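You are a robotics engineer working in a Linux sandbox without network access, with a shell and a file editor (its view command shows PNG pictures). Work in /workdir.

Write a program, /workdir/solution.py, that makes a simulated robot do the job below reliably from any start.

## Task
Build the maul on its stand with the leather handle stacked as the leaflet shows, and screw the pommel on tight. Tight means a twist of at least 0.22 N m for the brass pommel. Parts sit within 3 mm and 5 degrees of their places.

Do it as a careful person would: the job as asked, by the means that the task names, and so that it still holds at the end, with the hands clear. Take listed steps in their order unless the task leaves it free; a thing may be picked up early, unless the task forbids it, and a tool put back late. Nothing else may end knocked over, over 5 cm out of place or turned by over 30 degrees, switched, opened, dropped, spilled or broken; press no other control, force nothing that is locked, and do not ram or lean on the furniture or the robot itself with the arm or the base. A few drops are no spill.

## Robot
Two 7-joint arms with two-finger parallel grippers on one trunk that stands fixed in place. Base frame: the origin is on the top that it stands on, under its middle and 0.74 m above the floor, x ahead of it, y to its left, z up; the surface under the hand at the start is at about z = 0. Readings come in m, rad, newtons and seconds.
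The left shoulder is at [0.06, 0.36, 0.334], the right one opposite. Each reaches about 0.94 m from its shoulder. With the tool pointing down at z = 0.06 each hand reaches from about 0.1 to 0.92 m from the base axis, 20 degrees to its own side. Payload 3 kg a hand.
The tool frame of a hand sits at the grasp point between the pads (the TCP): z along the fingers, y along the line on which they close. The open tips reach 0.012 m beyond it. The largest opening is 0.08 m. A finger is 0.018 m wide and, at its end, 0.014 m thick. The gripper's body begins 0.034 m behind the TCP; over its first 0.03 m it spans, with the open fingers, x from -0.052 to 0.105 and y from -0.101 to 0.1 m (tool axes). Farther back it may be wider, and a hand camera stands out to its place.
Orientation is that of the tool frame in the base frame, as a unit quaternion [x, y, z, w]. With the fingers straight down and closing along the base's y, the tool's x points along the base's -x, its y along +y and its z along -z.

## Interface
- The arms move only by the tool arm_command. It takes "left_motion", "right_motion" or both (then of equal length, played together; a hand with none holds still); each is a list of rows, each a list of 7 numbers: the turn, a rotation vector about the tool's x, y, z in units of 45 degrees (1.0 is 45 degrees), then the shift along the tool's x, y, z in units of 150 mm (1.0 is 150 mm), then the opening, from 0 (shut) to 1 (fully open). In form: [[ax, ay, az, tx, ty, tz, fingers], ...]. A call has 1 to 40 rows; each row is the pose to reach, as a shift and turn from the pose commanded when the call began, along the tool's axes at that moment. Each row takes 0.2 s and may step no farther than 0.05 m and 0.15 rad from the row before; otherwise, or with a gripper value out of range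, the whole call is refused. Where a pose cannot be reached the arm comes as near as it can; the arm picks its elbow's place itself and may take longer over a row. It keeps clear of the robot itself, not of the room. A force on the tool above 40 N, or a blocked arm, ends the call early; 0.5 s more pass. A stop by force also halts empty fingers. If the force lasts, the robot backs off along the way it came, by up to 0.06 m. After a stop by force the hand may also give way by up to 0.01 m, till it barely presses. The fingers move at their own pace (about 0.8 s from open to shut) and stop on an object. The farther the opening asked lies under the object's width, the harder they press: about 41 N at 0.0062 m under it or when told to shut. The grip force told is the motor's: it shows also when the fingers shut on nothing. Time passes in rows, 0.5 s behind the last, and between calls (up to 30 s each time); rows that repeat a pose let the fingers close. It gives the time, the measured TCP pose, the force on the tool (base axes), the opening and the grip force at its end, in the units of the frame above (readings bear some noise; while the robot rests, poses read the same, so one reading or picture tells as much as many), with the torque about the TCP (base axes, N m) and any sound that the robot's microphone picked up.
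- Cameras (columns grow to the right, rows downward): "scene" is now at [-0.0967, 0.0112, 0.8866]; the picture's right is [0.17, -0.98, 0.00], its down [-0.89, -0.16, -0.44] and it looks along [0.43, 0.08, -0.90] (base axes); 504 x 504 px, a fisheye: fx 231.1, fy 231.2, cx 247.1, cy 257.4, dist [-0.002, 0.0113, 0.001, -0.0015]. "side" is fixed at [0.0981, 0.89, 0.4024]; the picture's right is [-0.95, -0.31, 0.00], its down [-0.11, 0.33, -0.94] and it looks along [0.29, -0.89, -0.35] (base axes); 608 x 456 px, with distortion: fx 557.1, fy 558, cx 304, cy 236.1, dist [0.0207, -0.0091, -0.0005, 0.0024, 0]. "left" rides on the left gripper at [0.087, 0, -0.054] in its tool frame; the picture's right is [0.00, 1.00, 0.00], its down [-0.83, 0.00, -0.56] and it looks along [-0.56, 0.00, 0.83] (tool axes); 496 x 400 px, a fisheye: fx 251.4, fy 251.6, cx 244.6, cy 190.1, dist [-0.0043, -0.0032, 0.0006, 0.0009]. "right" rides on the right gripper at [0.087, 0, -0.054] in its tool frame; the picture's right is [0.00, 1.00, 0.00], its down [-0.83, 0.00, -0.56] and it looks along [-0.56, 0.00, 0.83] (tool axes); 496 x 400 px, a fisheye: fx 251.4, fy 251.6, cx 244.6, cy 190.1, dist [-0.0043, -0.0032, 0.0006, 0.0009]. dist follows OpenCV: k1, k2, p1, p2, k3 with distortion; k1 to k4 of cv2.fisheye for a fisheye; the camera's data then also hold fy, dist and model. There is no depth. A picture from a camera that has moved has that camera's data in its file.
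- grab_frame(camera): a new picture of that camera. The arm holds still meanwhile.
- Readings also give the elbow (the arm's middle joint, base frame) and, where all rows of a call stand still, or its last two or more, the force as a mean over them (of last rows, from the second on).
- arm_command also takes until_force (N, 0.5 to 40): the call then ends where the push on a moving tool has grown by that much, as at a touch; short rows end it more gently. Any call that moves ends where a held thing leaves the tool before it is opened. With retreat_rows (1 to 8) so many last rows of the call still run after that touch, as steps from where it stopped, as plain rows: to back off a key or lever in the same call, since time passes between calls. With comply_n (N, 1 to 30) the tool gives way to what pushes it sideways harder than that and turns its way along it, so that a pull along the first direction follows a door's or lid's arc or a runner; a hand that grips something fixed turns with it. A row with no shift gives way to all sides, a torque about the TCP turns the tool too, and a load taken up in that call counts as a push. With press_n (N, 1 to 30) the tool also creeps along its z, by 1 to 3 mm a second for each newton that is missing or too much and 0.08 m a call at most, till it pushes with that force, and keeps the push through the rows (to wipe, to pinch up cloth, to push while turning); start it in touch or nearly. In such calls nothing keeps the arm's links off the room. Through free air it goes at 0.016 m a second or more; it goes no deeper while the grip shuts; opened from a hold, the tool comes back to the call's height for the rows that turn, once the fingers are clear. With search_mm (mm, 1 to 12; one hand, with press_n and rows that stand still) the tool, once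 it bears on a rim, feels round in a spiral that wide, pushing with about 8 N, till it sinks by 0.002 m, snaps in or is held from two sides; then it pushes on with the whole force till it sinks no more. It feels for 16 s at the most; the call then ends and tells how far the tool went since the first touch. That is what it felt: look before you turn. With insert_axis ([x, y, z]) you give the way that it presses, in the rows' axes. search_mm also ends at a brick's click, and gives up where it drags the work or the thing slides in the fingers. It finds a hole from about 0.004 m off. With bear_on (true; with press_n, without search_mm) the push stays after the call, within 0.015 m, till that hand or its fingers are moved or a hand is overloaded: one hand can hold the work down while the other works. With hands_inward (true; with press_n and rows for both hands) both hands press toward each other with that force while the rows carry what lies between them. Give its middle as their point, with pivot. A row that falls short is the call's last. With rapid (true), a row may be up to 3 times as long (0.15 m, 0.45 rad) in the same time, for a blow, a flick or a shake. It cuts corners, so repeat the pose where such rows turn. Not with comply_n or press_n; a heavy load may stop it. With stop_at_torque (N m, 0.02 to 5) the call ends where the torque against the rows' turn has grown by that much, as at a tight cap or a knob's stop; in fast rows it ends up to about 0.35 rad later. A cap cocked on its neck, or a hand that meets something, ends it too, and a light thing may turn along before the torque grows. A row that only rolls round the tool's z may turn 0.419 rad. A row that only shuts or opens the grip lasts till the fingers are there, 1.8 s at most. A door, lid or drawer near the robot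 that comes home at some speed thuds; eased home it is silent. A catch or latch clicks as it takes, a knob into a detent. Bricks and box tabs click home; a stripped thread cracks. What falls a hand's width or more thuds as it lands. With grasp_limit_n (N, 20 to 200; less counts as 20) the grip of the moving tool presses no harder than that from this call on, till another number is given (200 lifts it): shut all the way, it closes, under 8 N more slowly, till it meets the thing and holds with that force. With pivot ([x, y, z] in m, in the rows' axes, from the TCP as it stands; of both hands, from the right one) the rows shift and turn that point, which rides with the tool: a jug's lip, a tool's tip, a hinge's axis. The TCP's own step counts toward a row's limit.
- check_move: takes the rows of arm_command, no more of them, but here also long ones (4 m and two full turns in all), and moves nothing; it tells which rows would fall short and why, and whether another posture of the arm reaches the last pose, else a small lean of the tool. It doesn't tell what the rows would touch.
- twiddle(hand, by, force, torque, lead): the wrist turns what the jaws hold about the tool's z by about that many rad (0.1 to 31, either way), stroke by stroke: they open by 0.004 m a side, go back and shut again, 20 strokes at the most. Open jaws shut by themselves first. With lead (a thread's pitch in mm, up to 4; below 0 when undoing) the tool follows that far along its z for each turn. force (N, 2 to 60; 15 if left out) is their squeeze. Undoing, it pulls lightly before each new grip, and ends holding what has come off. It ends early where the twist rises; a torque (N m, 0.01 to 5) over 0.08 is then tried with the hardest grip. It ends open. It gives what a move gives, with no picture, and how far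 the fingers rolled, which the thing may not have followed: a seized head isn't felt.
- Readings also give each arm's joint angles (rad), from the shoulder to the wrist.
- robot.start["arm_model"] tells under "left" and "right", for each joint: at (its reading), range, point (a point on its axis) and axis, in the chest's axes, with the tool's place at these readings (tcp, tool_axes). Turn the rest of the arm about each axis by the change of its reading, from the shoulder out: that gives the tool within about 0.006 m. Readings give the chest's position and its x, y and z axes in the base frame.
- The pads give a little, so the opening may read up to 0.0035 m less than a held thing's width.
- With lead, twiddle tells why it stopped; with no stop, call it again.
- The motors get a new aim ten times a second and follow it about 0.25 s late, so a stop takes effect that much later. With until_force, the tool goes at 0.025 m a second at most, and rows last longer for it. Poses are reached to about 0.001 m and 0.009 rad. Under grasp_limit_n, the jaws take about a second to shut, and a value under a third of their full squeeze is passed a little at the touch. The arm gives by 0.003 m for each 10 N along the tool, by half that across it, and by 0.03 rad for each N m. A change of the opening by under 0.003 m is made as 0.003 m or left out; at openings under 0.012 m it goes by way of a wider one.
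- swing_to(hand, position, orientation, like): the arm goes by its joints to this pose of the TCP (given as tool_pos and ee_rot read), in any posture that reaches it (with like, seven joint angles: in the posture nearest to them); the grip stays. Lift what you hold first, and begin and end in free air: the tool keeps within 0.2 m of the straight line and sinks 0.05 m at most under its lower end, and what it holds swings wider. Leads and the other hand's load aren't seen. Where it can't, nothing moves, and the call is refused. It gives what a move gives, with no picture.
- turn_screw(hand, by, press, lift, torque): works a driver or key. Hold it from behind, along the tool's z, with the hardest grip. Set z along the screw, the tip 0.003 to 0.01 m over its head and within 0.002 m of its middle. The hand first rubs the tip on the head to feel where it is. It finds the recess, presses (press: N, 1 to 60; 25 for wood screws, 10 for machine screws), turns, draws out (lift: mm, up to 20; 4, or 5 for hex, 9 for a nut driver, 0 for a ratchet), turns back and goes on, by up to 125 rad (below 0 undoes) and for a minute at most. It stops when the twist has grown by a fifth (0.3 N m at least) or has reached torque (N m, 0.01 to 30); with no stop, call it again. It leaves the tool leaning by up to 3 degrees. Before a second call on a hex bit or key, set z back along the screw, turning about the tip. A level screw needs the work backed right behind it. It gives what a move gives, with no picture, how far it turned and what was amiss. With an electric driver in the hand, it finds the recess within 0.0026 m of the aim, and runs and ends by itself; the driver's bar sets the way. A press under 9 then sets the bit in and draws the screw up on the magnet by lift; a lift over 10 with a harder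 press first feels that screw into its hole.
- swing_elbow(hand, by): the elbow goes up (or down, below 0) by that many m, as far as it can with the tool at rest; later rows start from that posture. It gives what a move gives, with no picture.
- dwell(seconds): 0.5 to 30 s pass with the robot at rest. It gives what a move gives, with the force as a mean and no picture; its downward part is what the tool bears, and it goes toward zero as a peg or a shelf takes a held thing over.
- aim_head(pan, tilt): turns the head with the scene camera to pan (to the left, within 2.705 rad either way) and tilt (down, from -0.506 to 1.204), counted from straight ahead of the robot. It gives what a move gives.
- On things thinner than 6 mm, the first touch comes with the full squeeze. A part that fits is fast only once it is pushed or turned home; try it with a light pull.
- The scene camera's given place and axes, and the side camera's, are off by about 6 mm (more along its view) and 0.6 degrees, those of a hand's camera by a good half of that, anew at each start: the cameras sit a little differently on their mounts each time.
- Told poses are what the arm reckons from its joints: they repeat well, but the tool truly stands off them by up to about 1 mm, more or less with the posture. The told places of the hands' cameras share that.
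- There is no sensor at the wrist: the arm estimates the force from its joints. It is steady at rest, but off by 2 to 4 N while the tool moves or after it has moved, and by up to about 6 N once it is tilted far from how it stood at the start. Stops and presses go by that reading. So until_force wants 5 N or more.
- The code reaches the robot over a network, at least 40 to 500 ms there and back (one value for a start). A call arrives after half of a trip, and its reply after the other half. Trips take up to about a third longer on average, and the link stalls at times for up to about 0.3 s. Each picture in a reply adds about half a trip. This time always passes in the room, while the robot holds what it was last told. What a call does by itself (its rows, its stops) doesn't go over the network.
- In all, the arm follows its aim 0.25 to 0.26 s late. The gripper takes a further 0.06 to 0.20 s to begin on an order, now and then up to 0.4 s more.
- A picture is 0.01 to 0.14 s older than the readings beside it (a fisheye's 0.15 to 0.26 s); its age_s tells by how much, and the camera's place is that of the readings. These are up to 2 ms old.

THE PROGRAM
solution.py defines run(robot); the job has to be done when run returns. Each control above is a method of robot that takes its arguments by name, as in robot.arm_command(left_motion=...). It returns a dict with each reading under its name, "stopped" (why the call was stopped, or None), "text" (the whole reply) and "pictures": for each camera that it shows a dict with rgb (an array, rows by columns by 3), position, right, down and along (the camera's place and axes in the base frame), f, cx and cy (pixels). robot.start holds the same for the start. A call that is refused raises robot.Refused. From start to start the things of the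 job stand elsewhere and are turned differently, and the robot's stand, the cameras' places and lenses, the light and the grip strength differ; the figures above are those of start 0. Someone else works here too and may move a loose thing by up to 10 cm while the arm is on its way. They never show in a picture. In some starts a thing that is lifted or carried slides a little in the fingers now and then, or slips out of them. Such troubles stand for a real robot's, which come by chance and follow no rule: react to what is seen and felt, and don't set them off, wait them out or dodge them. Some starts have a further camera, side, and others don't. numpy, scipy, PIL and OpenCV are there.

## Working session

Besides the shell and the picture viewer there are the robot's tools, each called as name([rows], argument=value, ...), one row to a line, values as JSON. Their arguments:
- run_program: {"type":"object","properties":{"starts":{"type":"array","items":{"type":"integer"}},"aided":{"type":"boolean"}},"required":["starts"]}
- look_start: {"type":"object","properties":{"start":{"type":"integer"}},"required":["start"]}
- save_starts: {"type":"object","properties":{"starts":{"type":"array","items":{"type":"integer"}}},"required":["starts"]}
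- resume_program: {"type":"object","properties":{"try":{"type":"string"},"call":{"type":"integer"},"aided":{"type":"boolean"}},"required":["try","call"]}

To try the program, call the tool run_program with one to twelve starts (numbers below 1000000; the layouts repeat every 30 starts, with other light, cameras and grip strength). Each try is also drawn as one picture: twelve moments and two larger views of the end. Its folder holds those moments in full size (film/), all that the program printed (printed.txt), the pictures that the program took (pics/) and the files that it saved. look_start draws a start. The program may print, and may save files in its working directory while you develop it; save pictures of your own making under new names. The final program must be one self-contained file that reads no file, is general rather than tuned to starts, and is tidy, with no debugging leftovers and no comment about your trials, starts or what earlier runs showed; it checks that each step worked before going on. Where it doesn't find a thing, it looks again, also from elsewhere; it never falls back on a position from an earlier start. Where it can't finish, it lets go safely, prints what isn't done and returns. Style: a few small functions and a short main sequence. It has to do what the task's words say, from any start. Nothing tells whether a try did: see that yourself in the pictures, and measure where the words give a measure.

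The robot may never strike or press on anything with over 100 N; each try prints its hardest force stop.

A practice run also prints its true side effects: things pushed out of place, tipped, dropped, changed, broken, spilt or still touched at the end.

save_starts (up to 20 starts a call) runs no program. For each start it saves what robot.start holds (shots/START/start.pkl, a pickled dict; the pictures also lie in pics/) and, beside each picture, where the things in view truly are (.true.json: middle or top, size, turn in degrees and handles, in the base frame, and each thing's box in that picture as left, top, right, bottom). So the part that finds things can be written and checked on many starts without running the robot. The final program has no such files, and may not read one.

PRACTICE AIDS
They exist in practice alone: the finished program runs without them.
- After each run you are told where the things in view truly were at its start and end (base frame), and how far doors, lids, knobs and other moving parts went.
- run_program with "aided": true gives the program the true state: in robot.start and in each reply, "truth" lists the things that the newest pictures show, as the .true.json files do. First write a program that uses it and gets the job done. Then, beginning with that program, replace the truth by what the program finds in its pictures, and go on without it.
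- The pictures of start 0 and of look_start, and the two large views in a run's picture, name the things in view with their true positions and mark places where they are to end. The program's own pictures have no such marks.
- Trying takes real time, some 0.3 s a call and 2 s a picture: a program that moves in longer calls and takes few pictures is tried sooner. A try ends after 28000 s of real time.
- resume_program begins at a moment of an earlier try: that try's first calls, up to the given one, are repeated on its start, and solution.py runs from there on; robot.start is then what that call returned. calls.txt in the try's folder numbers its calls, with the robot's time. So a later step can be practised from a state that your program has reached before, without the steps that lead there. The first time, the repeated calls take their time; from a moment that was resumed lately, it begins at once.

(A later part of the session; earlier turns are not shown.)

```bash
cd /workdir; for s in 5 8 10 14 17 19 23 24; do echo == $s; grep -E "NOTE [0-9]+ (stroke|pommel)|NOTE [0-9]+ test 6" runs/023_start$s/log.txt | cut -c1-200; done
```

```text
== 5
   NOTE 333 pommel [pommel p[0.3521 0.0673 0.2219] tilt0.8 sc0.58]
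   NOTE 338 stroke 0 0.08 0.03 -0.05 -1.997 None [0.352 0.067 0.235]
   NOTE 349 stroke 1 0.11 0.07 -0.08 -2.133 None [0.352 0.067 0.234]
   NOTE 353 stroke 2 -0.1 0.1 0.02 -2.002 None [0.352 0.066 0.233]
   NOTE 357 stroke 3 -0.07 0.02 0.05 -2.005 None [0.353 0.067 0.232]
   NOTE 361 stroke 4 -0.03 -0.06 0.06 -0.311 stopped in row 8 (left hand): the torque grew by the amount asked; the commanded pose is now the measured one [0.353 0.067 0.232]
   NOTE 365 stroke 5 0.0 0.0 0.03 1.508 stopped in row 3 (left hand): the torque grew by the amount asked; the commanded pose is now the measured one [0.353 0.067 0.232]
   NOTE 368 test 6 0.1 -0.04 -0.04 turned -0.07 stopped in row 3 (left hand): the torque grew by the amount asked; the commanded pose is now the measured one 40.1
   NOTE 369 test 6 0.15 -0.04 -0.05 turned -0.04 stopped in row 3 (left hand): the torque grew by the amount asked; the commanded pose is now the measured one 39.9
   NOTE 370 test 6 0.2 -0.05 -0.11 turned -0.04 stopped in row 2 (left hand): the torque grew by the amount asked; the commanded pose is now the measured one 40.1
   NOTE 371 test 6 0.25 -0.11 -0.01 turned -0.05 stopped in row 3 (left hand): the torque grew by the amount asked; the commanded pose is now the measured one 40.1
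   NOTE 372 test 6 0.3 -0.01 0.0 turned -0.08 stopped in row 3 (left hand): the torque grew by the amount asked; the commanded pose is now the measured one 40.4
   NOTE 373 test 6 0.35 0.0 -0.14 turned -0.28 stopped in row 6 (left hand): the torque grew by the amount asked; the commanded pose is now the measured one 39.2
   NOTE 374 test 6 0.4 -0.14 -0.01 turned -0.02 stopped in row 3 (left hand): the torque grew by the amount asked; the commanded pose is now the measured one 40.7
   NOTE 376 stroke 6 -0.01 -0.21 -0.11 1.299 stopped in row 2 (left hand): the torque grew by the amount asked; the commanded pose is now the measured one [0.355 0.068 0.232]
   NOTE 378 pommel [pommel p[0.3525 0.0657 0.2123] tilt0.2 sc0.31]
== 8
   NOTE 370 pommel [pommel p[0.3511 0.0706 0.2216] tilt1.0 sc0.59]
   NOTE 375 stroke 0 -0.02 -0.15 -0.15 -2.0 None [0.351 0.07  0.234]
   NOTE 386 stroke 1 -0.01 0.02 0.0 -2.154 None [0.352 0.071 0.233]
   NOTE 390 stroke 2 -0.08 -0.01 0.01 -2.004 None [0.351 0.07  0.232]
   NOTE 394 stroke 3 -0.04 -0.15 -0.12 -2.007 None [0.351 0.07  0.232]
   NOTE 398 stroke 4 0.01 -0.14 -0.11 -0.513 stopped in row 8 (left hand): the torque grew by the amount asked; the commanded pose is now the measured one [0.352 0.07  0.231]
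   NOTE 402 stroke 5 -0.04 -0.25 -0.1 1.676 stopped in row 3 (left hand): the torque grew by the amount asked; the commanded pose is now the measured one [0.352 0.071 0.23 ]
   NOTE 405 test 6 0.1 -0.1 -0.06 turned -0.10 stopped in row 3 (left hand): the torque grew by the amount asked; the commanded pose is now the measured one 43.0
   NOTE 406 test 6 0.15 -0.06 -0.06 turned -0.02 stopped in row 2 (left hand): the torque grew by the amount asked; the commanded pose is now the measured one 43.0
   NOTE 407 test 6 0.2 -0.06 -0.12 turned -0.05 stopped in row 3 (left hand): the torque grew by the amount asked; the commanded pose is now the measured one 42.8
   NOTE 408 test 6 0.25 -0.12 0.04 turned -0.07 stopped in row 3 (left hand): the torque grew by the amount asked; the commanded pose is now the measured one 42.2
   NOTE 409 test 6 0.3 0.04 0.02 turned -0.08 stopped in row 3 (left hand): the torque grew by the amount asked; the commanded pose is now the measured one 40.5
   NOTE 410 test 6 0.35 0.02 -0.04 turned -0.09 stopped in row 3 (left hand): the torque grew by the amount asked; the commanded pose is now the measured one 41.3
   NOTE 411 test 6 0.4 -0.04 -0.02 turned -0.06 stopped in row 3 (left hand): the torque grew by the amount asked; the commanded pose is now the measured one 41.8
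   NOTE 413 stroke 6 -0.02 -0.13 -0.03 1.168 stopped in row 3 (left hand): the torque grew by the amount asked; the commanded pose is now the measured one [0.355 0.073 0.232]
   NOTE 415 pommel [pommel p[0.3522 0.0685 0.2158] tilt0.4 sc0.67]
== 10
   NOTE 341 pommel [pommel p[0.3429 0.0886 0.2214] tilt1.0 sc0.54]
   NOTE 346 stroke 0 -0.08 0.15 0.14 -1.948 None [0.342 0.088 0.234]
   NOTE 357 stroke 1 0.16 -0.01 0.0 -2.117 None [0.343 0.088 0.233]
   NOTE 361 stroke 2 0.01 0.18 0.02 -1.953 None [0.343 0.088 0.232]
   NOTE 365 stroke 3 0.19 0.12 0.13 -1.957 None [0.343 0.088 0.231]
   NOTE 369 stroke 4 -0.05 0.09 0.06 -0.209 stopped in row 7 (left hand): the torque grew by the amount asked; the commanded pose is now the measured one [0.343 0.088 0.231]
   NOTE 373 stroke 5 0.2 -0.17 0.08 1.497 stopped in row 3 (left hand): the torque grew by the amount asked; the commanded pose is now the measured one [0.343 0.088 0.231]
   NOTE 376 test 6 0.1 0.13 0.12 turned -0.06 stopped in row 3 (left hand): the torque grew by the amount asked; the commanded pose is now the measured one 38.8
   NOTE 377 test 6 0.15 0.12 0.2 turned -0.05 stopped in row 3 (left hand): the torque grew by the amount asked; the commanded pose is now the measured one 39.1
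   NOTE 378 test 6 0.2 0.2 0.27 turned -0.04 stopped in row 3 (left hand): the torque grew by the amount asked; the commanded pose is now the measured one 39.1
   NOTE 379 test 6 0.25 0.27 0.12 turned -0.05 stopped in row 3 (left hand): the torque grew by the amount asked; the commanded pose is now the measured one 38.9
   NOTE 380 test 6 0.3 0.12 0.14 turned -0.04 stopped in row 3 (left hand): the torque grew by the amount asked; the commanded pose is now the measured one 38.6
   NOTE 381 test 6 0.35 0.14 0.26 turned -0.07 stopped in row 3 (left hand): the torque grew by the amount asked; the commanded pose is now the measured one 39.3
   NOTE 382 test 6 0.4 0.26 0.19 turned -0.22 stopped in row 5 (left hand): the torque grew by the amount asked; the commanded pose is now the measured one 38.4
   NOTE 384 stroke 6 0.19 -0.02 0.21 1.312 stopped in row 3 (left hand): the torque grew by the amount asked; the commanded pose is now the measured one [0.345 0.089 0.232]
   NOTE 386 pommel [pommel p[0.344  0.0869 0.2161] tilt0.3 sc0.61]
== 14
   NOTE 327 pommel [pommel p[0.3114 0.0214 0.2222] tilt1.3 sc0.57]
   NOTE 332 stroke 0 0.07 0.1 0.01 -2.018 None [0.312 0.021 0.235]
   NOTE 343 stroke 1 0.03 0.2 0.18 -2.147 None [0.312 0.021 0.234]
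   NOTE 347 stroke 2 0.19 0.1 0.13 -2.035 None [0.312 0.021 0.233]
   NOTE 351 stroke 3 0.13 0.1 0.07 -2.046 None [0.312 0.021 0.232]
   NOTE 355 stroke 4 0.28 0.31 0.17 -2.042 None [0.312 0.021 0.231]
   NOTE 359 stroke 5 0.08 0.08 0.11 1.288 stopped in row 3 (left hand): the torque grew by the amount asked; the commanded pose is now the measured one [0.312 0.021 0.232]
   NOTE 362 test 6 0.1 0.16 0.24 turned -0.13 stopped in row 4 (left hand): the torque grew by the amount asked; the commanded pose is now the measured one 28.9
   NOTE 363 test 6 0.15 0.24 -0.01 turned -0.07 stopped in row 3 (left hand): the torque grew by the amount asked; the commanded pose is now the measured one 29.5
   NOTE 364 test 6 0.2 -0.01 0.13 turned -0.06 stopped in row 3 (left hand): the torque grew by the amount asked; the commanded pose is now the measured one 28.5
   NOTE 365 test 6 0.25 0.13 0.0 turned -0.06 stopped in row 3 (left hand): the torque grew by the amount asked; the commanded pose is now the measured one 29.0
   NOTE 366 test 6 0.3 0.0 0.29 turned -0.10 stopped in row 3 (left hand): the torque grew by the amount asked; the commanded pose is now the measured one 28.8
   NOTE 367 test 6 0.35 0.29 0.11 turned -0.35 stopped in row 6 (left hand): the torque grew by the amount asked; the commanded pose is now the measured one 28.8
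   NOTE 368 test 6 0.4 0.11 0.05 turned -0.37 None 28.7
   NOTE 370 stroke 6 0.05 0.11 0.15 -1.206 stopped in row 8 (left hand): the torque grew by the amount asked; the commanded pose is now the measured one [0.313 0.021 0.232]
   NOTE 372 pommel [pommel p[0.3121 0.0216 0.217 ] tilt0.6 sc0.56]
== 17
   NOTE 438 pommel [pommel p[0.2753 0.0231 0.2217] tilt0.8 sc0.56]
   NOTE 443 stroke 0 -0.06 0.07 0.04 2.084 None [0.275 0.023 0.234]
   NOTE 454 stroke 1 -0.03 -0.03 -0.01 2.072 None [0.276 0.024 0.234]
   NOTE 458 stroke 2 0.02 -0.07 -0.06 2.044 None [0.276 0.023 0.233]
   NOTE 462 stroke 3 -0.05 -0.09 -0.07 2.054 None [0.276 0.024 0.232]
   NOTE 466 stroke 4 -0.07 -0.01 -0.05 0.267 stopped in row 7 (right hand): the torque grew by the amount asked; the commanded pose is now the measured one [0.276 0.024 0.232]
   NOTE 470 stroke 5 0.04 -0.02 -0.02 -1.419 stopped in row 3 (right hand): the torque grew by the amount asked; the commanded pose is now the measured one [0.276 0.024 0.232]
   NOTE 473 test 6 0.1 -0.03 0.04 turned 0.06 stopped in row 3 (right hand): the torque grew by the amount asked; the commanded pose is now the measured one 41.3
   NOTE 474 test 6 0.15 0.04 -0.01 turned 0.07 stopped in row 3 (right hand): the torque grew by the amount asked; the commanded pose is now the measured one 40.4
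   NOTE 475 test 6 0.2 -0.01 -0.04 turned 0.05 stopped in row 3 (right hand): the torque grew by the amount asked; the commanded pose is now the measured one 39.0
   NOTE 476 test 6 0.25 -0.04 -0.05 turned 0.08 stopped in row 3 (right hand): the torque grew by the amount asked; the commanded pose is now the measured one 39.8
   NOTE 477 test 6 0.3 -0.05 0.05 turned 0.06 stopped in row 3 (right hand): the torque grew by the amount asked; the commanded pose is now the measured one 40.7
   NOTE 478 test 6 0.35 0.05 -0.02 turned 0.06 stopped in row 3 (right hand): the torque grew by the amount asked; the commanded pose is now the measured one 41.5
   NOTE 479 test 6 0.4 -0.02 0.04 turned 0.09 stopped in row 3 (right hand): the torque grew by the amount asked; the commanded pose is now the measured one 41.1
   NOTE 481 stroke 6 0.04 -0.19 -0.07 -1.328 stopped in row 3 (right hand): the torque grew by the amount asked; the commanded pose is now the measured one [0.276 0.025 0.232]
   NOTE 483 pommel [pommel p[0.2757 0.0246 0.215 ] tilt0.3 sc0.53]
== 19
   NOTE 332 pommel [pommel p[ 0.3576 -0.1966  0.2191] tilt0.5 sc0.60]
   NOTE 337 stroke 0 0.08 0.09 0.12 1.731 None [ 0.358 -0.197  0.231]
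   NOTE 348 stroke 1 0.0 -0.06 0.01 1.984 None [ 0.358 -0.196  0.231]
   NOTE 352 stroke 2 -0.07 0.06 0.06 1.763 None [ 0.358 -0.196  0.23 ]
   NOTE 356 stroke 3 0.05 0.12 -0.07 1.763 None [ 0.358 -0.196  0.229]
   NOTE 360 stroke 4 0.06 -0.09 -0.1 1.084 stopped in row 9 (right hand): the torque grew by the amount asked; the commanded pose is now the measured one [ 0.358 -0.196  0.228]
   NOTE 364 stroke 5 0.04 -0.18 0.03 -1.559 stopped in row 3 (right hand): the torque grew by the amount asked; the commanded pose is now the measured one [ 0.358 -0.196  0.229]
   NOTE 367 test 6 0.1 -0.06 0.04 turned 0.07 stopped in row 3 (right hand): the torque grew by the amount asked; the commanded pose is now the measured one 40.6
   NOTE 368 test 6 0.15 0.04 0.05 turned 0.05 stopped in row 3 (right hand): the torque grew by the amount asked; the commanded pose is now the measured one 41.2
   NOTE 369 test 6 0.2 0.05 0.09 turned 0.06 stopped in row 3 (right hand): the torque grew by the amount asked; the commanded pose is now the measured one 41.0
   NOTE 370 test 6 0.25 0.09 0.06 turned 0.04 stopped in row 3 (right hand): the torque grew by the amount asked; the commanded pose is now the measured one 41.0
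   NOTE 371 test 6 0.3 0.06 -0.03 turned 0.06 stopped in row 3 (right hand): the torque grew by the amount asked; the commanded pose is now the measured one 40.5
   NOTE 372 test 6 0.35 -0.03 0.0 turned 0.05 stopped in row 3 (right hand): the torque grew by the amount asked; the commanded pose is now the measured one 41.0
   NOTE 373 test 6 0.4 0.0 0.22 turned 0.05 stopped in row 3 (right hand): the torque grew by the amount asked; the commanded pose is now the measured one 41.1
   NOTE 375 stroke 6 0.22 0.02 0.01 -0.977 stopped in row 3 (right hand): the torque grew by the amount asked; the commanded pose is now the measured one [ 0.358 -0.196  0.228]
   NOTE 377 pommel [pommel p[ 0.3581 -0.1958  0.2139] tilt0.8 sc0.50]
== 23
   NOTE 352 pommel [pommel p[ 0.3251 -0.0584  0.2199] tilt0.3 sc0.61]
   NOTE 357 stroke 0 0.07 0.06 0.03 1.997 None [ 0.326 -0.058  0.233]
   NOTE 368 stroke 1 0.04 0.08 0.08 2.08 None [ 0.326 -0.058  0.232]
   NOTE 372 stroke 2 0.1 0.25 0.21 1.993 None [ 0.325 -0.059  0.231]
   NOTE 376 stroke 3 0.07 0.03 0.07 1.997 None [ 0.325 -0.059  0.23 ]
   NOTE 380 stroke 4 0.06 0.09 0.1 0.904 stopped in row 9 (right hand): the torque grew by the amount asked; the commanded pose is now the measured one [ 0.325 -0.058  0.229]
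   NOTE 384 stroke 5 0.07 -0.09 0.17 -1.752 stopped in row 3 (right hand): the torque grew by the amount asked; the commanded pose is now the measured one [ 0.326 -0.059  0.228]
   NOTE 387 test 6 0.1 0.07 0.05 turned 0.12 stopped in row 3 (right hand): the torque grew by the amount asked; the commanded pose is now the measured one 41.3
   NOTE 388 test 6 0.15 0.05 0.0 turned 0.01 stopped in row 2 (right hand): the torque grew by the amount asked; the commanded pose is now the measured one 40.8
   NOTE 389 test 6 0.2 0.0 0.15 turned 0.04 stopped in row 3 (right hand): the torque grew by the amount asked; the commanded pose is now the measured one 41.0
   NOTE 390 test 6 0.25 0.15 -0.01 turned 0.05 stopped in row 3 (right hand): the torque grew by the amount asked; the commanded pose is now the measured one 41.4
   NOTE 391 test 6 0.3 -0.01 0.23 turned 0.04 stopped in row 3 (right hand): the torque grew by the amount asked; the commanded pose is now the measured one 40.9
   NOTE 392 test 6 0.35 0.23 -0.08 turned 0.06 stopped in row 3 (right hand): the torque grew by the amount asked; the commanded pose is now the measured one 40.6
   NOTE 393 test 6 0.4 -0.08 0.11 turned 0.06 stopped in row 3 (right hand): the torque grew by the amount asked; the commanded pose is now the measured one 40.5
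   NOTE 395 stroke 6 0.11 -0.29 0.08 -1.55 stopped in row 2 (right hand): the torque grew by the amount asked; the commanded pose is now the measured one [ 0.325 -0.058  0.229]
   NOTE 397 pommel [pommel p[ 0.3258 -0.0592  0.2144] tilt0.6 sc0.58]
== 24
   NOTE 364 pommel [pommel p[0.3567 0.0093 0.2215] tilt0.6 sc0.53]
   NOTE 369 stroke 0 0.07 0.05 0.05 -2.073 None [0.357 0.009 0.234]
   NOTE 380 stroke 1 -0.08 -0.12 -0.11 -2.166 None [0.356 0.009 0.233]
   NOTE 384 stroke 2 -0.07 -0.14 -0.13 -2.075 None [0.357 0.009 0.232]
   NOTE 388 stroke 3 0.01 -0.05 -0.01 -2.086 None [0.356 0.009 0.231]
   NOTE 392 stroke 4 -0.03 -0.03 -0.07 -0.527 stopped in row 8 (left hand): the torque grew by the amount asked; the commanded pose is now the measured one [0.356 0.01  0.23 ]
   NOTE 396 stroke 5 0.05 -0.05 -0.02 0.75 stopped in row 5 (left hand): the torque grew by the amount asked; the commanded pose is now the measured one [0.356 0.009 0.232]
   NOTE 399 test 6 0.1 -0.05 -0.07 turned -0.12 stopped in row 4 (left hand): the torque grew by the amount asked; the commanded pose is now the measured one 27.2
   NOTE 400 test 6 0.15 -0.07 -0.02 turned -0.04 stopped in row 3 (left hand): the torque grew by the amount asked; the commanded pose is now the measured one 26.9
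   NOTE 401 test 6 0.2 -0.02 0.0 turned -0.06 stopped in row 3 (left hand): the torque grew by the amount asked; the commanded pose is now the measured one 27.7
   NOTE 402 test 6 0.25 0.0 0.05 turned -0.05 stopped in row 3 (left hand): the torque grew by the amount asked; the commanded pose is now the measured one 27.9
   NOTE 403 test 6 0.3 0.05 0.0 turned -0.06 stopped in row 3 (left hand): the torque grew by the amount asked; the commanded pose is now the measured one 27.7
   NOTE 404 test 6 0.35 0.0 -0.15 turned -0.34 stopped in row 6 (left hand): the torque grew by the amount asked; the commanded pose is now the measured one 26.6
   NOTE 405 test 6 0.4 -0.15 -0.11 turned -0.09 stopped in row 3 (left hand): the torque grew by the amount asked; the commanded pose is now the measured one 27.9
   NOTE 407 stroke 6 -0.11 -0.19 -0.09 -0.188 stopped in row 6 (left hand): the torque grew by the amount asked; the commanded pose is now the measured one [0.357 0.009 0.232]
   NOTE 409 pommel [pommel p[0.3545 0.0077 0.2141] tilt0.3 sc0.26]
```

```bash
cd /workdir && for s in 5 14 24; do echo == $s; grep -E "NOTE [0-9]+ test 1" runs/023_start$s/log.txt | cut -c1-200; done; grep -n -i -E "force|40 N" runs/023_start24/log.txt | grep -v "until_force': [68]} *$" | cut -c1-400 | head -30
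```

```text
== 5
   NOTE 341 test 1 0.1 -0.1 0.08 turned -0.08 stopped in row 3 (left hand): the torque grew by the amount asked; the commanded pose is now the measured one 39.9
   NOTE 342 test 1 0.15 0.08 -0.02 turned -0.37 None 40.0
   NOTE 343 test 1 0.2 -0.02 0.13 turned -0.38 None 40.1
   NOTE 344 test 1 0.25 0.13 -0.12 turned -0.38 None 40.3
   NOTE 345 test 1 0.3 -0.12 -0.02 turned -0.39 None 39.7
   NOTE 346 test 1 0.35 -0.02 0.06 turned -0.38 None 40.5
   NOTE 347 test 1 0.4 0.06 0.11 turned -0.38 None 40.2
== 14
   NOTE 335 test 1 0.1 0.03 0.12 turned -0.23 stopped in row 6 (left hand): the torque grew by the amount asked; the commanded pose is now the measured one 29.1
   NOTE 336 test 1 0.15 0.12 0.12 turned -0.38 None 28.4
   NOTE 337 test 1 0.2 0.12 0.2 turned -0.37 None 29.2
   NOTE 338 test 1 0.25 0.2 0.09 turned -0.38 None 29.1
   NOTE 339 test 1 0.3 0.09 0.0 turned -0.39 None 29.1
   NOTE 340 test 1 0.35 0.0 0.19 turned -0.38 None 29.5
   NOTE 341 test 1 0.4 0.19 0.03 turned -0.39 None 29.1
== 24
   NOTE 372 test 1 0.1 0.0 0.04 turned -0.15 stopped in row 4 (left hand): the torque grew by the amount asked; the commanded pose is now the measured one 28.5
   NOTE 373 test 1 0.15 0.04 0.08 turned -0.37 None 27.7
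   NOTE 374 test 1 0.2 0.08 -0.02 turned -0.38 None 28.0
   NOTE 375 test 1 0.25 -0.02 -0.03 turned -0.39 None 27.6
   NOTE 376 test 1 0.3 -0.03 0.01 turned -0.39 None 28.1
   NOTE 377 test 1 0.35 0.01 -0.19 turned -0.39 None 27.5
   NOTE 378 test 1 0.4 -0.19 -0.08 turned -0.39 None 28.1
53:48 t=96.3 real 169 arm_command left move<set_down<fetch<build_on<persist<persist [0.17, 0.0011, 0.0243] w 0.0503 F [-2.6, 1.0, 0.7] q   {'until_force': 6} stopped in row 11 (left hand): the force on the tool changed by as much as was asked; the commanded pose now lies on the row's line, as far along as the tool got
69:63 t=122.8 real 185 arm_command right move<set_down<fetch<build_on<persist<persist [0.2015, 0.1154, 0.1004] w 0.0095 F [-0.4, 0.9, -3.8] q   {'until_force': 6} stopped in row 12 (right hand): the force on the tool changed by as much as was asked; the commanded pose now lies on the row's line, as far along as the tool got
89:80 t=150.3 real 203 arm_command left move<put_on<build_on<persist<persist [0.3571, 0.0077, 0.209] w 0.0095 F [0.9, 1.0, -2.7] q   {'until_force': 6} stopped in row 8 (left hand): the force on the tool changed by as much as was asked; the commanded pose now lies on the row's line, as far along as the tool got
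152:127 t=222.0 real 261 arm_command left grip<pick<fetch<build_on<persist<persist [0.4411, 0.4145, 0.022] w 0.0355 F [-1.0, 0.1, 2.3] q    stops so far: 1, the hardest at 40 N | stopped in row 1 (left hand): the force on the tool passed its limit at 40 N (the readings are from after the stop); the commanded pose is now the measured one
153:128 t=223.1 real 262 arm_command left move<lift_out<pick<fetch<build_on<persist<persist [0.4489, 0.4145, 0.0514] w 0.0315 F [0.3, 1.0, -0.9] q    stops so far: 1, the hardest at 40 N
154:129 t=224.7 real 264 arm_command left move<lift_out<pick<fetch<build_on<persist<persist [0.4479, 0.4142, 0.1107] w 0.0315 F [1.2, -0.1, -0.5] q    stops so far: 1, the hardest at 40 N
155:130 t=227.6 real 267 swing_to left swing<take_up<present<put_on<build_on<persist<persist [0.3427, 0.0083, 0.2773] w 0.0315 F [-0.2, -0.7, -0.5] q [0.117, -0.302, 0.862, 2.456, -0.136, 0.913, -1.122]   stops so far: 1, the hardest at 40 N
156:131 t=228.6 real 268 swing_to left swing<take_up<present<put_on<build_on<persist<persist [0.3218, -0.0206, 0.2533] w 0.0315 F [0.9, -1.0, -1.4] q [0.171, -0.194, 0.866, 2.436, -0.155, 0.874, -1.319]   stops so far: 1, the hardest at 40 N
160:133 t=230.1 real 270 arm_command left move<reach<put_on<build_on<persist<persist [0.3569, 0.0068, 0.2545] w 0.0315 F [-0.6, -1.2, 0.0] q    stops so far: 1, the hardest at 40 N
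161:134 t=231.0 real 270 arm_command left move<put_on<build_on<persist<persist [0.357, 0.0072, 0.245] w 0.0315 F [-1.2, -0.5, 0.4] q    stops so far: 1, the hardest at 40 N
162:135 t=236.4 real 275 arm_command left move<put_on<build_on<persist<persist [0.3563, 0.0075, 0.2001] w 0.0315 F [-0.1, -0.8, 0.2] q   {'until_force': 6} stops so far: 1, the hardest at 40 N
164:136 t=237.4 real 276 arm_command left grip<build_on<persist<persist [0.3563, 0.0074, 0.2] w 0.0535 F [0.0, -1.0, 0.3] q    stops so far: 1, the hardest at 40 N
165:137 t=239.0 real 276 arm_command left move<reach<build_on<persist<persist [0.3565, 0.0081, 0.2756] w 0.0535 F [-0.5, -0.6, -1.4] q    stops so far: 1, the hardest at 40 N
169:139 t=241.9 real 278 swing_to left swing<take_up<approach<pick<fetch<build_on<persist<persist [0.3528, 0.3501, 0.0892] w 0.0535 F [0.3, 1.2, -0.6] q [0.305, 0.271, -0.195, 2.489, -0.072, 1.213, -0.108]   stops so far: 1, the hardest at 40 N
171:141 t=243.4 real 280 arm_command left move<reach<approach<pick<fetch<build_on<persist<persist [0.2977, 0.3498, 0.0597] w 0.0735 F [0.3, 2.7, 0.6] q    stops so far: 1, the hardest at 40 N
174:143 t=245.1 real 282 arm_command left move<reach<pick<fetch<build_on<persist<persist [0.2848, 0.355, 0.046] w 0.0475 F [0.1, 1.6, 1.1] q    stops so far: 1, the hardest at 40 N
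175:144 t=247.1 real 283 arm_command left move<reach<pick<fetch<build_on<persist<persist [0.264, 0.3609, 0.0258] w 0.0475 F [1.8, 0.8, -0.9] q   {'until_force': 8} stops so far: 1, the hardest at 40 N
176:145 t=248.2 real 283 arm_command left grip<pick<fetch<build_on<persist<persist [0.264, 0.3609, 0.0258] w 0.0312 F [1.7, 0.8, -0.8] q    stops so far: 1, the hardest at 40 N
177:146 t=249.4 real 284 arm_command left move<lift_out<pick<fetch<build_on<persist<persist [0.2852, 0.355, 0.0459] w 0.0312 F [-0.5, 2.0, -1.4] q    stops so far: 1, the hardest at 40 N
178:147 t=251.0 real 286 arm_command left move<lift_out<pick<fetch<build_on<persist<persist [0.2854, 0.3553, 0.1057] w 0.0312 F [0.8, 1.4, -0.9] q    stops so far: 1, the hardest at 40 N
179:148 t=253.1 real 287 swing_to left swing<take_up<present<put_on<build_on<persist<persist [0.4046, 0.0156, 0.2498] w 0.0312 F [1.3, 2.0, -1.0] q [0.265, 0.297, 0.328, 1.957, 0.454, 1.557, 0.616]   stops so far: 1, the hardest at 40 N
183:150 t=254.5 real 289 arm_command left move<reach<put_on<build_on<persist<persist [0.3598, 0.0085, 0.25] w 0.0312 F [1.3, 1.2, -0.3] q    stops so far: 1, the hardest at 40 N
184:151 t=255.4 real 290 arm_command left move<put_on<build_on<persist<persist [0.3592, 0.0081, 0.2421] w 0.0312 F [1.3, 1.4, -0.6] q    stops so far: 1, the hardest at 40 N
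185:152 t=260.6 real 295 arm_command left move<put_on<build_on<persist<persist [0.3604, 0.0082, 0.2001] w 0.0312 F [1.2, 1.4, -2.0] q   {'until_force': 6} stops so far: 1, the hardest at 40 N
187:153 t=261.6 real 295 arm_command left grip<build_on<persist<persist [0.3604, 0.0082, 0.2001] w 0.0532 F [1.0, 1.3, -1.8] q    stops so far: 1, the hardest at 40 N
188:154 t=263.0 real 296 arm_command left move<reach<build_on<persist<persist [0.3597, 0.0081, 0.2753] w 0.0532 F [1.1, 1.5, -1.7] q    stops so far: 1, the hardest at 40 N
192:156 t=265.0 real 298 swing_to left swing<take_up<approach<pick<fetch<build_on<persist<persist [0.4298, 0.3243, 0.4241] w 0.0532 F [1.3, 0.7, -1.1] q [-0.168, -0.4, 0.209, 2.196, 0.089, 1.639, 0.01]   stops so far: 1, the hardest at 40 N
193:157 t=266.7 real 299 swing_to right swing<take_up<approach<pick<fetch<build_on<persist<persist [0.388, -0.2217, 0.0994] w 0.0405 F [3.1, 0.3, -3.1] q [0.075, 0.195, 0.335, 2.496, -0.136, 0.993, 0.005]   stops so far: 1, the hardest at 40 N
195:159 t=268.2 real 301 arm_command right move<reach<approach<pick<fetch<build_on<persist<persist [0.369, -0.1704, 0.069] w 0.0735 F [0.4, -1.1, -4.1] q    stops so far: 1, the hardest at 40 N
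198:161 t=269.9 real 303 arm_command right move<reach<pick<fetch<build_on<persist<persist [0.3609, -0.1748, 0.0517] w 0.0475 F [0.6, 0.1, -1.9] q    stops so far: 1, the hardest at 40 N
```

```bash
cd /workdir && grep -l -i -E "crack" runs/02*/log.txt; grep -h -o -i -E "sound[^|]*|heard[^|]*|microphone[^|]*" runs/023*/log.txt | sed 's/[0-9.]\+/N/g' | sort | uniq -c | sort -rn | head; cat lg.sh ctx.sh; ./lg.sh 023_start24 120 133 330
```

```text
     16 heard: thud
#!/bin/bash
# lg.sh run from to
awk -v a=$2 -v b=$3 '{ if ($1 ~ /^[0-9]+$/) k=$1; if (k>=a && k<=b) print }' runs/$1/log.txt | sed 's/<persist<persist//; s/<fetch<build_on//; s/<build_on//; s/real [0-9]* //; s/arm_command //; s/: the force on the tool changed.*got//' | cut -c1-${4:-260}
#!/bin/bash
# ctx.sh run pattern before after
for f in runs/$1*/log.txt; do echo "== $f"; grep -B${3:-3} -A${4:-0} "$2" $f | cut -c1-${5:-330}; done
120 PIC left look
   NOTE 120 top bolster 0.81207025 224.71474 brass
STEP 120 build_on black disc
121 t=215.8 swing_to left swing<take_up<approach<pick [0.4249, 0.3654, 0.1032] w 0.0615 F [1.3, 0.9, 0.0] q [-0.218, 0.066, 0.199, 2.66, -0.021, 0.677, 0.005]   
122 PIC left look<approach<pick
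123 t=217.3 left move<reach<approach<pick [0.4512, 0.4135, 0.0737] w 0.0725 F [0.5, 0.5, -0.4] q    
124 PIC left look<approach<pick
   NOTE 124 seen black disc [black disc p[0.4401 0.4144 0.0088] tilt0.1 sc0.52 err[-2.1 -0.4  0.3]] [black disc p[0.4373 0.4141 0.0087] tilt0.1 sc0.86 err[ 0.7 -0.1  0.4]] 0.494
125 t=219.1 left move<reach<pick [0.4475, 0.4143, 0.0505] w 0.0465 F [0.0, 1.3, -0.8] q    
126 t=221.0 left move<reach<pick [0.4403, 0.4145, 0.0221] w 0.0465 F [1.6, 1.0, 3.5] q   {'until_force': 8} 
127 t=222.0 left grip<pick [0.4411, 0.4145, 0.022] w 0.0355 F [-1.0, 0.1, 2.3] q    stops so far: 1, the hardest at 40 N | stopped in row 1 (left hand): the force on the tool passed its limit at 40 N (the readings are from after the stop); the commanded pose is now the measured one
128 t=223.1 left move<lift_out<pick [0.4489, 0.4145, 0.0514] w 0.0315 F [0.3, 1.0, -0.9] q    stops so far: 1, the hardest at 40 N
129 t=224.7 left move<lift_out<pick [0.4479, 0.4142, 0.1107] w 0.0315 F [1.2, -0.1, -0.5] q    stops so far: 1, the hardest at 40 N
130 t=227.6 swing_to left swing<take_up<present<put_on [0.3427, 0.0083, 0.2773] w 0.0315 F [-0.2, -0.7, -0.5] q [0.117, -0.302, 0.862, 2.456, -0.136, 0.913, -1.122]   stops so far: 1, the hardest at 40 N
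131 t=228.6 swing_to left swing<take_up<present<put_on [0.3218, -0.0206, 0.2533] w 0.0315 F [0.9, -1.0, -1.4] q [0.171, -0.194, 0.866, 2.436, -0.155, 0.874, -1.319]   stops so far: 1, the hardest at 40 N
132 PIC left look<measure<put_on
   NOTE 132 measure left [black disc p[ 0.3227 -0.02    0.2388] tilt0.3 sc0.50 err[-0.7 -0.  -0.7]] [stand p[0.3576 0.0081 0.    ] tilt0.0 sc0.59 err[-1.6  0.9  0.5]]
   NOTE 132 prior [black disc p[ 0.3227 -0.0199  0.2401] tilt0.3 sc0.86 err[-0.7 -0.1 -2. ]]
133 t=230.1 left move<reach<put_on [0.3569, 0.0068, 0.2545] w 0.0315 F [-0.6, -1.2, 0.0] q    stops so far: 1, the hardest at 40 N
```

```bash
cd /workdir && ./lg.sh 023_start17 15 110 260 | cut -c1-330;
```

```text
15 PIC right look<look_at<survey<prepare
16 t=35.8 swing_to right swing<take_up<look_at<calibrate<prepare [0.2752, 0.0375, 0.1342] w 0.0799 F [1.9, -1.5, 1.9] q [0.864, 0.093, 0.204, 2.562, -0.037, 0.49, -0.473]   
17 PIC right look<look_at<calibrate<prepare
18 t=38.5 swing_to right swing<take_up<look_at<calibrate<prepare [0.334, 0.0854, 0.0968] w 0.0799 F [-1.7, 1.6, 0.3] q [0.719, 0.726, 0.295, 1.66, -0.031, 1.517, 0.25]   
19 PIC right look<look_at<calibrate<prepare
20 t=41.4 swing_to right swing<take_up<look_at<calibrate<prepare [0.2851, 0.0211, 0.134] w 0.0799 F [-0.2, -0.7, 1.2] q [0.796, 0.072, 0.236, 2.592, -0.045, 0.48, 1.597]   
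21 PIC right look<look_at<calibrate<prepare
22 t=43.3 swing_to right swing<take_up<look_at<calibrate<prepare [0.27, 0.0256, 0.1343] w 0.0799 F [-2.4, -1.4, -0.2] q [0.798, 0.047, 0.26, 2.66, -0.356, 0.349, 1.117] ('OFF', [0.98, 0.04, 0.08, 2.66, -0.33, 0.35, 1.1])  
23 PIC right look<look_at<calibrate<prepare
   NOTE 23 calib right [  1.13   -1.657  -0.013   0.      0.    -12.768  -2.503   0.842  -0.071   1.382  -1.094   1.956] [0.69  0.761 0.705 0.715]
24 t=46.3 swing_to right swing<take_up<look_at<calibrate<prepare [0.4302, -0.3242, 0.4241] w 0.0799 F [-0.7, -0.8, -1.5] q [-0.166, -0.401, 0.208, 2.197, 0.087, 1.635, 0.007]   
25 t=48.7 swing_to left swing<take_up<look_at<calibrate<prepare [0.275, 0.0151, 0.1338] w 0.0799 F [0.8, 2.1, 2.0] q [0.012, -0.028, 1.011, 2.707, 0.058, 0.452, -0.6]   
26 PIC left look<look_at<calibrate<prepare
27 t=51.3 swing_to left swing<take_up<look_at<calibrate<prepare [0.3461, -0.0146, 0.0968] w 0.0799 F [0.3, -0.5, -0.3] q [0.672, 0.564, 0.173, 1.923, 0.136, 1.381, 0.258]   
28 PIC left look<look_at<calibrate<prepare
29 t=54.1 swing_to left swing<take_up<look_at<calibrate<prepare [0.2853, 0.0324, 0.1345] w 0.0799 F [0.8, -0.7, -0.3] q [0.648, -0.04, 0.326, 2.738, 0.03, 0.44, 1.468]   
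30 PIC left look<look_at<calibrate<prepare
31 t=56.0 swing_to left swing<take_up<look_at<calibrate<prepare [0.2701, 0.0279, 0.1349] w 0.0799 F [-0.8, 1.2, -0.3] q [0.658, -0.072, 0.346, 2.812, -0.274, 0.295, 0.995]   
32 PIC left look<look_at<calibrate<prepare
   NOTE 32 calib left [ 1.688 -3.392  0.154  0.     0.    -6.805 -3.962  0.381  0.39  -6.252  7.288  0.91 ] [0.699 0.792 0.729 0.736]
STEP 32 build_on rod
33 t=77.1 swing_to left swing<take_up<approach<pick [0.3546, 0.3847, 0.1273] w 0.0799 F [0.4, -1.2, -0.2] q [0.136, -0.075, 0.251, 2.946, 1.768, -0.23, -0.215]   
34 t=78.4 swing_to left swing<take_up<approach<pick [0.3031, 0.515, 0.1027] w 0.0799 F [-0.4, 0.3, 0.9] q [-0.119, 0.168, 0.049, 2.756, 2.091, -0.393, -0.586]   
35 PIC left look<approach<pick
36 t=80.3 left move<reach<approach<pick [0.2744, 0.562, 0.0728] w 0.0799 F [-1.2, -0.4, 1.7] q    
37 PIC left look<approach<pick
   NOTE 37 seen rod [rod p[0.2759 0.5706 0.0247] tilt99.5 sc0.54 err[ 0.8  0.4 -5.6]] [rod p[0.2734 0.5734 0.0262] tilt100.9 sc0.74 err[ 3.3 -1.9 -4.7]] 0.493
38 t=82.1 left move<reach<pick [0.2752, 0.5718, 0.0532] w 0.0621 F [0.1, -1.0, 1.2] q    
39 t=84.2 left move<reach<pick [0.2765, 0.5751, 0.0242] w 0.0621 F [-1.1, -0.4, 0.7] q   {'until_force': 8} 
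40 t=86.0 left grip<pick [0.2764, 0.5751, 0.0242] w 0.05 F [-1.4, -0.4, 0.6] q    
41 t=87.4 left move<lift_out<pick [0.2772, 0.5429, 0.0546] w 0.05 F [-1.3, 1.9, -3.9] q    
42 t=89.4 left move<lift_out<pick [0.2778, 0.5427, 0.1144] w 0.05 F [-0.8, 0.6, -3.2] q    
43 t=90.9 left move<lift_out<pick [0.2801, 0.512, 0.1138] w 0.05 F [-0.8, 2.2, -1.8] q    left hand out of reach, approached as far as the arm can: row 3 (row 3: joint 4 at its end (1 is at the shoulder); short by 0.01 m and 0.0 rad)
44 t=93.3 swing_to left swing<take_up<set_down [0.4875, 0.4791, 0.1223] w 0.05 F [0.1, 0.2, -1.5] q [1.319, 0.754, -1.379, 2.609, 1.621, 0.632, -0.386]   
45 t=95.7 swing_to left swing<take_up<set_down [0.5732, 0.5014, 0.2605] w 0.05 F [-0.7, 0.8, -1.1] q [0.546, 0.089, -0.962, 2.227, 0.728, 0.984, 0.517]   
46 t=97.8 swing_to left swing<take_up<set_down [0.4179, 0.3268, 0.1822] w 0.05 F [0.1, 1.7, -3.2] q [0.129, 0.063, -0.243, 2.428, 0.435, 1.333, -0.213]   
47 t=100.8 swing_to left swing<take_up<set_down [0.4437, 0.5698, 0.0818] w 0.05 F [0.2, -1.5, -2.3] q [-0.403, 0.213, -0.049, 2.618, 0.62, 0.257, -1.566]   
48 t=102.1 left move<reach<set_down [0.444, 0.5695, 0.0419] w 0.05 F [-0.4, 0.3, 0.1] q    
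49 t=105.0 left move<set_down [0.4442, 0.5698, 0.0244] w 0.05 F [0.2, 0.5, 1.2] q   {'until_force': 6} stopped in row 11 (left hand)
50 t=106.2 left grip<set_down [0.4442, 0.5697, 0.0243] w 0.078 F [0.3, 0.1, 1.1] q    
51 t=108.3 left move<set_down [0.4357, 0.5746, 0.1031] w 0.078 F [0.9, -0.1, -0.2] q    
52 t=110.8 swing_to left swing<take_up<approach<pick [0.5335, 0.459, 0.0934] w 0.078 F [-1.3, 0.1, 0.1] q [-0.04, 0.358, -0.106, 2.246, -0.243, 0.831, -0.478]   
53 PIC left look<approach<pick
54 t=112.5 left move<reach<approach<pick [0.5403, 0.5139, 0.0633] w 0.05 F [-1.6, -0.1, -0.7] q    
55 PIC left look<approach<pick
   NOTE 55 seen rod [rod p[0.4423 0.5701 0.0254] tilt95.1 sc0.52 err[ 0.   1.4 -2.3]] [rod p[0.44   0.572  0.0219] tilt95.0 sc0.74 err[ 1.7 -1.4  1.1]] 0.51
56 t=113.9 left move<reach<pick [0.5373, 0.5143, 0.0442] w 0.024 F [-1.3, 0.2, 0.7] q    
57 t=116.0 left move<reach<pick [0.5297, 0.5186, 0.0202] w 0.024 F [0.7, -0.5, 5.2] q   {'until_force': 8} 
PRINT the left hand fell short; trying again
58 t=119.0 left move<raise_hands<let_go [0.5287, 0.5187, 0.2817] w 0.024 F [-1.3, -0.1, -1.2] q    
59 t=120.8 swing_to left swing<raise_hands<let_go [0.4298, 0.3237, 0.4241] w 0.024 F [-0.1, 0.6, 0.5] q [-0.171, -0.403, 0.215, 2.199, 0.086, 1.637, 0.012]   
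60 t=122.5 swing_to left swing<take_up<look_at<survey [0.5007, 0.4586, 0.3097] w 0.024 F [-0.4, -1.3, 0.5] q [-0.098, -0.15, -0.061, 2.271, -0.175, 1.225, -0.604]   
61 PIC left look<look_at<survey
62 t=125.2 swing_to left swing<take_up<look_at<survey [0.3005, 0.5478, 0.3091] w 0.024 F [-0.2, 1.1, 0.5] q [-0.414, -0.6, -0.215, 2.655, -0.138, 1.328, -0.005]   
63 PIC left look<look_at<survey
64 t=128.1 swing_to left swing<take_up<look_at<survey [0.3589, 0.2742, 0.3037] w 0.024 F [0.9, -0.3, -0.4] q [0.171, -0.443, -0.005, 2.56, 0.182, 1.438, 0.367]   
65 PIC left look<look_at<survey
66 t=129.8 swing_to left swing<take_up<look_at<survey [0.4298, 0.3247, 0.4238] w 0.024 F [-0.1, 0.2, -1.0] q [-0.169, -0.403, 0.211, 2.199, 0.089, 1.637, 0.005]   
67 t=132.2 swing_to right swing<take_up<look_at<survey [0.3905, -0.2137, 0.2848] w 0.0799 F [-1.2, 1.3, 0.6] q [0.74, -0.143, -0.161, 2.34, -0.298, 1.546, -0.361]   
68 PIC right look<look_at<survey
69 t=134.1 swing_to right swing<take_up<look_at<survey [0.2546, -0.0548, 0.2854] w 0.0799 F [-1.0, 1.8, 2.4] q [0.892, -0.094, 0.054, 2.278, 0.099, 1.599, 0.129]   
70 PIC right look<look_at<survey
71 t=135.9 swing_to right swing<take_up<look_at<survey [0.4001, -0.0581, 0.3095] w 0.0799 F [-0.8, 1.2, 2.0] q [0.855, -0.143, -0.185, 2.262, 0.141, 1.22, 0.621]   
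72 PIC right look<look_at<survey
73 t=154.3 swing_to right swing<take_up<approach<pick [0.4297, -0.3246, 0.4242] w 0.0799 F [-0.4, -1.2, 2.5] q [-0.168, -0.401, 0.209, 2.197, 0.087, 1.641, 0.007]   
74 t=156.5 swing_to left swing<take_up<approach<pick [0.5343, 0.4608, 0.0934] w 0.024 F [-0.6, -1.2, 0.9] q [-0.082, 0.354, -0.073, 2.25, -0.246, 0.82, -0.483]   
75 PIC left look<approach<pick
76 t=159.0 left move<reach<approach<pick [0.542, 0.5131, 0.0638] w 0.05 F [1.1, -1.5, -1.0] q    
77 PIC left look<approach<pick
   NOTE 77 seen rod [rod p[0.4422 0.5699 0.0254] tilt95.3 sc0.53 err[-0.3  0.9 -1.8]] [rod p[0.4415 0.5723 0.0221] tilt94.2 sc0.72 err[ 0.1 -1.7 -0.5]] 0.504
78 t=160.6 left move<reach<pick [0.5411, 0.5123, 0.043] w 0.024 F [0.5, -1.4, -0.3] q    
79 t=162.9 left move<reach<pick [0.531, 0.5193, 0.0212] w 0.024 F [-0.3, -0.1, 2.9] q   {'until_force': 8} stopped in row 8 (left hand)
PRINT the left hand fell short; trying again
80 t=166.0 left move<raise_hands<let_go [0.5306, 0.5194, 0.2843] w 0.024 F [0.0, -1.4, 0.3] q    
81 t=167.7 swing_to left swing<raise_hands<let_go [0.4298, 0.3237, 0.4245] w 0.024 F [1.3, 0.0, -0.9] q [-0.164, -0.403, 0.209, 2.199, 0.086, 1.635, 0.01]   
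82 t=169.2 swing_to left swing<take_up<look_at<survey [0.495, 0.4526, 0.3095] w 0.024 F [-0.4, -1.1, 0.1] q [-0.545, -0.14, 0.318, 2.241, 0.056, 1.29, 0.003]   
83 PIC left look<look_at<survey
84 t=171.1 swing_to left swing<take_up<look_at<survey [0.3019, 0.5512, 0.3095] w 0.024 F [0.3, -0.4, 0.2] q [-0.637, -0.576, -0.014, 2.648, -0.037, 1.316, -0.108]   
85 PIC left look<look_at<survey
86 t=173.8 swing_to left swing<take_up<look_at<survey [0.2968, 0.187, 0.3034] w 0.024 F [-0.6, 0.0, 0.3] q [0.361, -0.63, 0.435, 2.683, -0.099, 1.339, -0.852]   
87 PIC left look<look_at<survey
88 t=176.1 swing_to left swing<take_up<look_at<survey [0.4303, 0.3237, 0.4237] w 0.024 F [-0.2, -0.2, 0.4] q [-0.148, -0.4, 0.194, 2.199, 0.087, 1.635, 0.014]   
89 t=178.2 swing_to right swing<take_up<look_at<survey [0.3455, -0.1977, 0.2856] w 0.0799 F [0.2, -0.1, 3.2] q [0.607, -0.274, 0.112, 2.484, -0.321, 1.492, -0.489]   
90 PIC right look<look_at<survey
91 t=180.5 swing_to right swing<take_up<look_at<survey [0.2755, -0.0905, 0.2855] w 0.0799 F [-1.2, -0.5, -0.5] q [0.667, -0.19, 0.065, 2.393, 0.284, 1.541, 0.372]   
92 PIC right look<look_at<survey
93 t=182.5 swing_to right swing<take_up<look_at<survey [0.3825, -0.0567, 0.3091] w 0.0799 F [-1.1, 2.0, 2.2] q [0.695, -0.145, 0.082, 2.258, -0.052, 1.274, -0.251]   
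94 PIC right look<look_at<survey
95 t=198.0 swing_to right swing<take_up<approach<pick [0.4296, -0.3238, 0.4241] w 0.0799 F [0.8, -0.2, 0.8] q [-0.166, -0.401, 0.209, 2.197, 0.087, 1.639, 0.009]   
96 t=200.7 swing_to left swing<take_up<approach<pick [0.5421, 0.3962, 0.132] w 0.024 F [-1.1, 0.6, -0.1] q [0.499, 0.476, -0.75, 2.107, 0.733, 1.29, 1.051]   
97 t=202.1 swing_to left swing<take_up<approach<pick [0.4556, 0.4386, 0.0509] w 0.024 F [0.4, 0.1, 0.7] q [0.876, 0.791, -1.054, 2.297, 0.841, 1.182, 1.428]   
98 t=204.2 swing_to left swing<take_up<approach<pick [0.5027, 0.4804, 0.0944] w 0.024 F [0.5, -0.4, 0.4] q [1.159, 1.086, -1.332, 2.323, 1.089, 1.103, 1.728]   
99 PIC left look<approach<pick
100 t=206.7 left move<reach<approach<pick [0.5102, 0.5347, 0.0648] w 0.05 F [-1.0, -1.1, 0.4] q    
101 PIC left look<approach<pick
   NOTE 101 seen rod [rod p[0.4421 0.5711 0.0243] tilt99.1 sc0.54 err[-1.  -3.4  6. ]] [rod p[0.439  0.5724 0.0215] tilt100.0 sc0.70 err[ 1.8 -6.  10.5]] 0.498
102 t=208.2 left move<reach<pick [0.5115, 0.5332, 0.0445] w 0.024 F [-0.8, -0.8, 1.0] q    
103 t=210.3 left move<reach<pick [0.5029, 0.5387, 0.0169] w 0.024 F [-0.7, -0.7, 4.4] q   {'until_force': 8} 
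104 t=211.8 left grip<pick [0.503, 0.5391, 0.0167] w 0.0092 F [0.5, -1.8, 5.1] q    
105 t=213.1 left move<lift_out<pick [0.511, 0.5341, 0.0444] w 0.0092 F [0.3, 0.9, -2.6] q    
106 t=214.8 left move<lift_out<pick [0.5113, 0.534, 0.1049] w 0.0092 F [1.0, -0.5, -2.4] q    
107 t=219.6 swing_to left swing<take_up<set_down [0.4831, 0.4026, 0.1014] w 0.0092 F [1.1, 0.5, -1.8] q [0.726, 0.548, -0.972, 2.265, 0.826, 1.283, 1.115]   
108 t=221.1 swing_to left swing<take_up<set_down [0.4833, 0.331, 0.1422] w 0.0092 F [0.3, 1.0, -1.8] q [0.408, 0.288, -0.586, 2.32, 0.801, 1.283, 0.794]   
109 t=222.6 swing_to left swing<take_up<set_down [0.3651, 0.236, 0.146] w 0.0092 F [0.4, 1.7, -2.5] q [0.297, 0.024, -0.314, 2.707, 0.977, 1.176, 0.48]   
110 t=224.5 swing_to left swing<take_up<set_down [0.2969, 0.0946, 0.1516] w 0.0092 F [1.3, 2.3, -1.4] q [0.148, 0.161, 0.267, 2.567, 0.929, 1.299, 0.318]   
```

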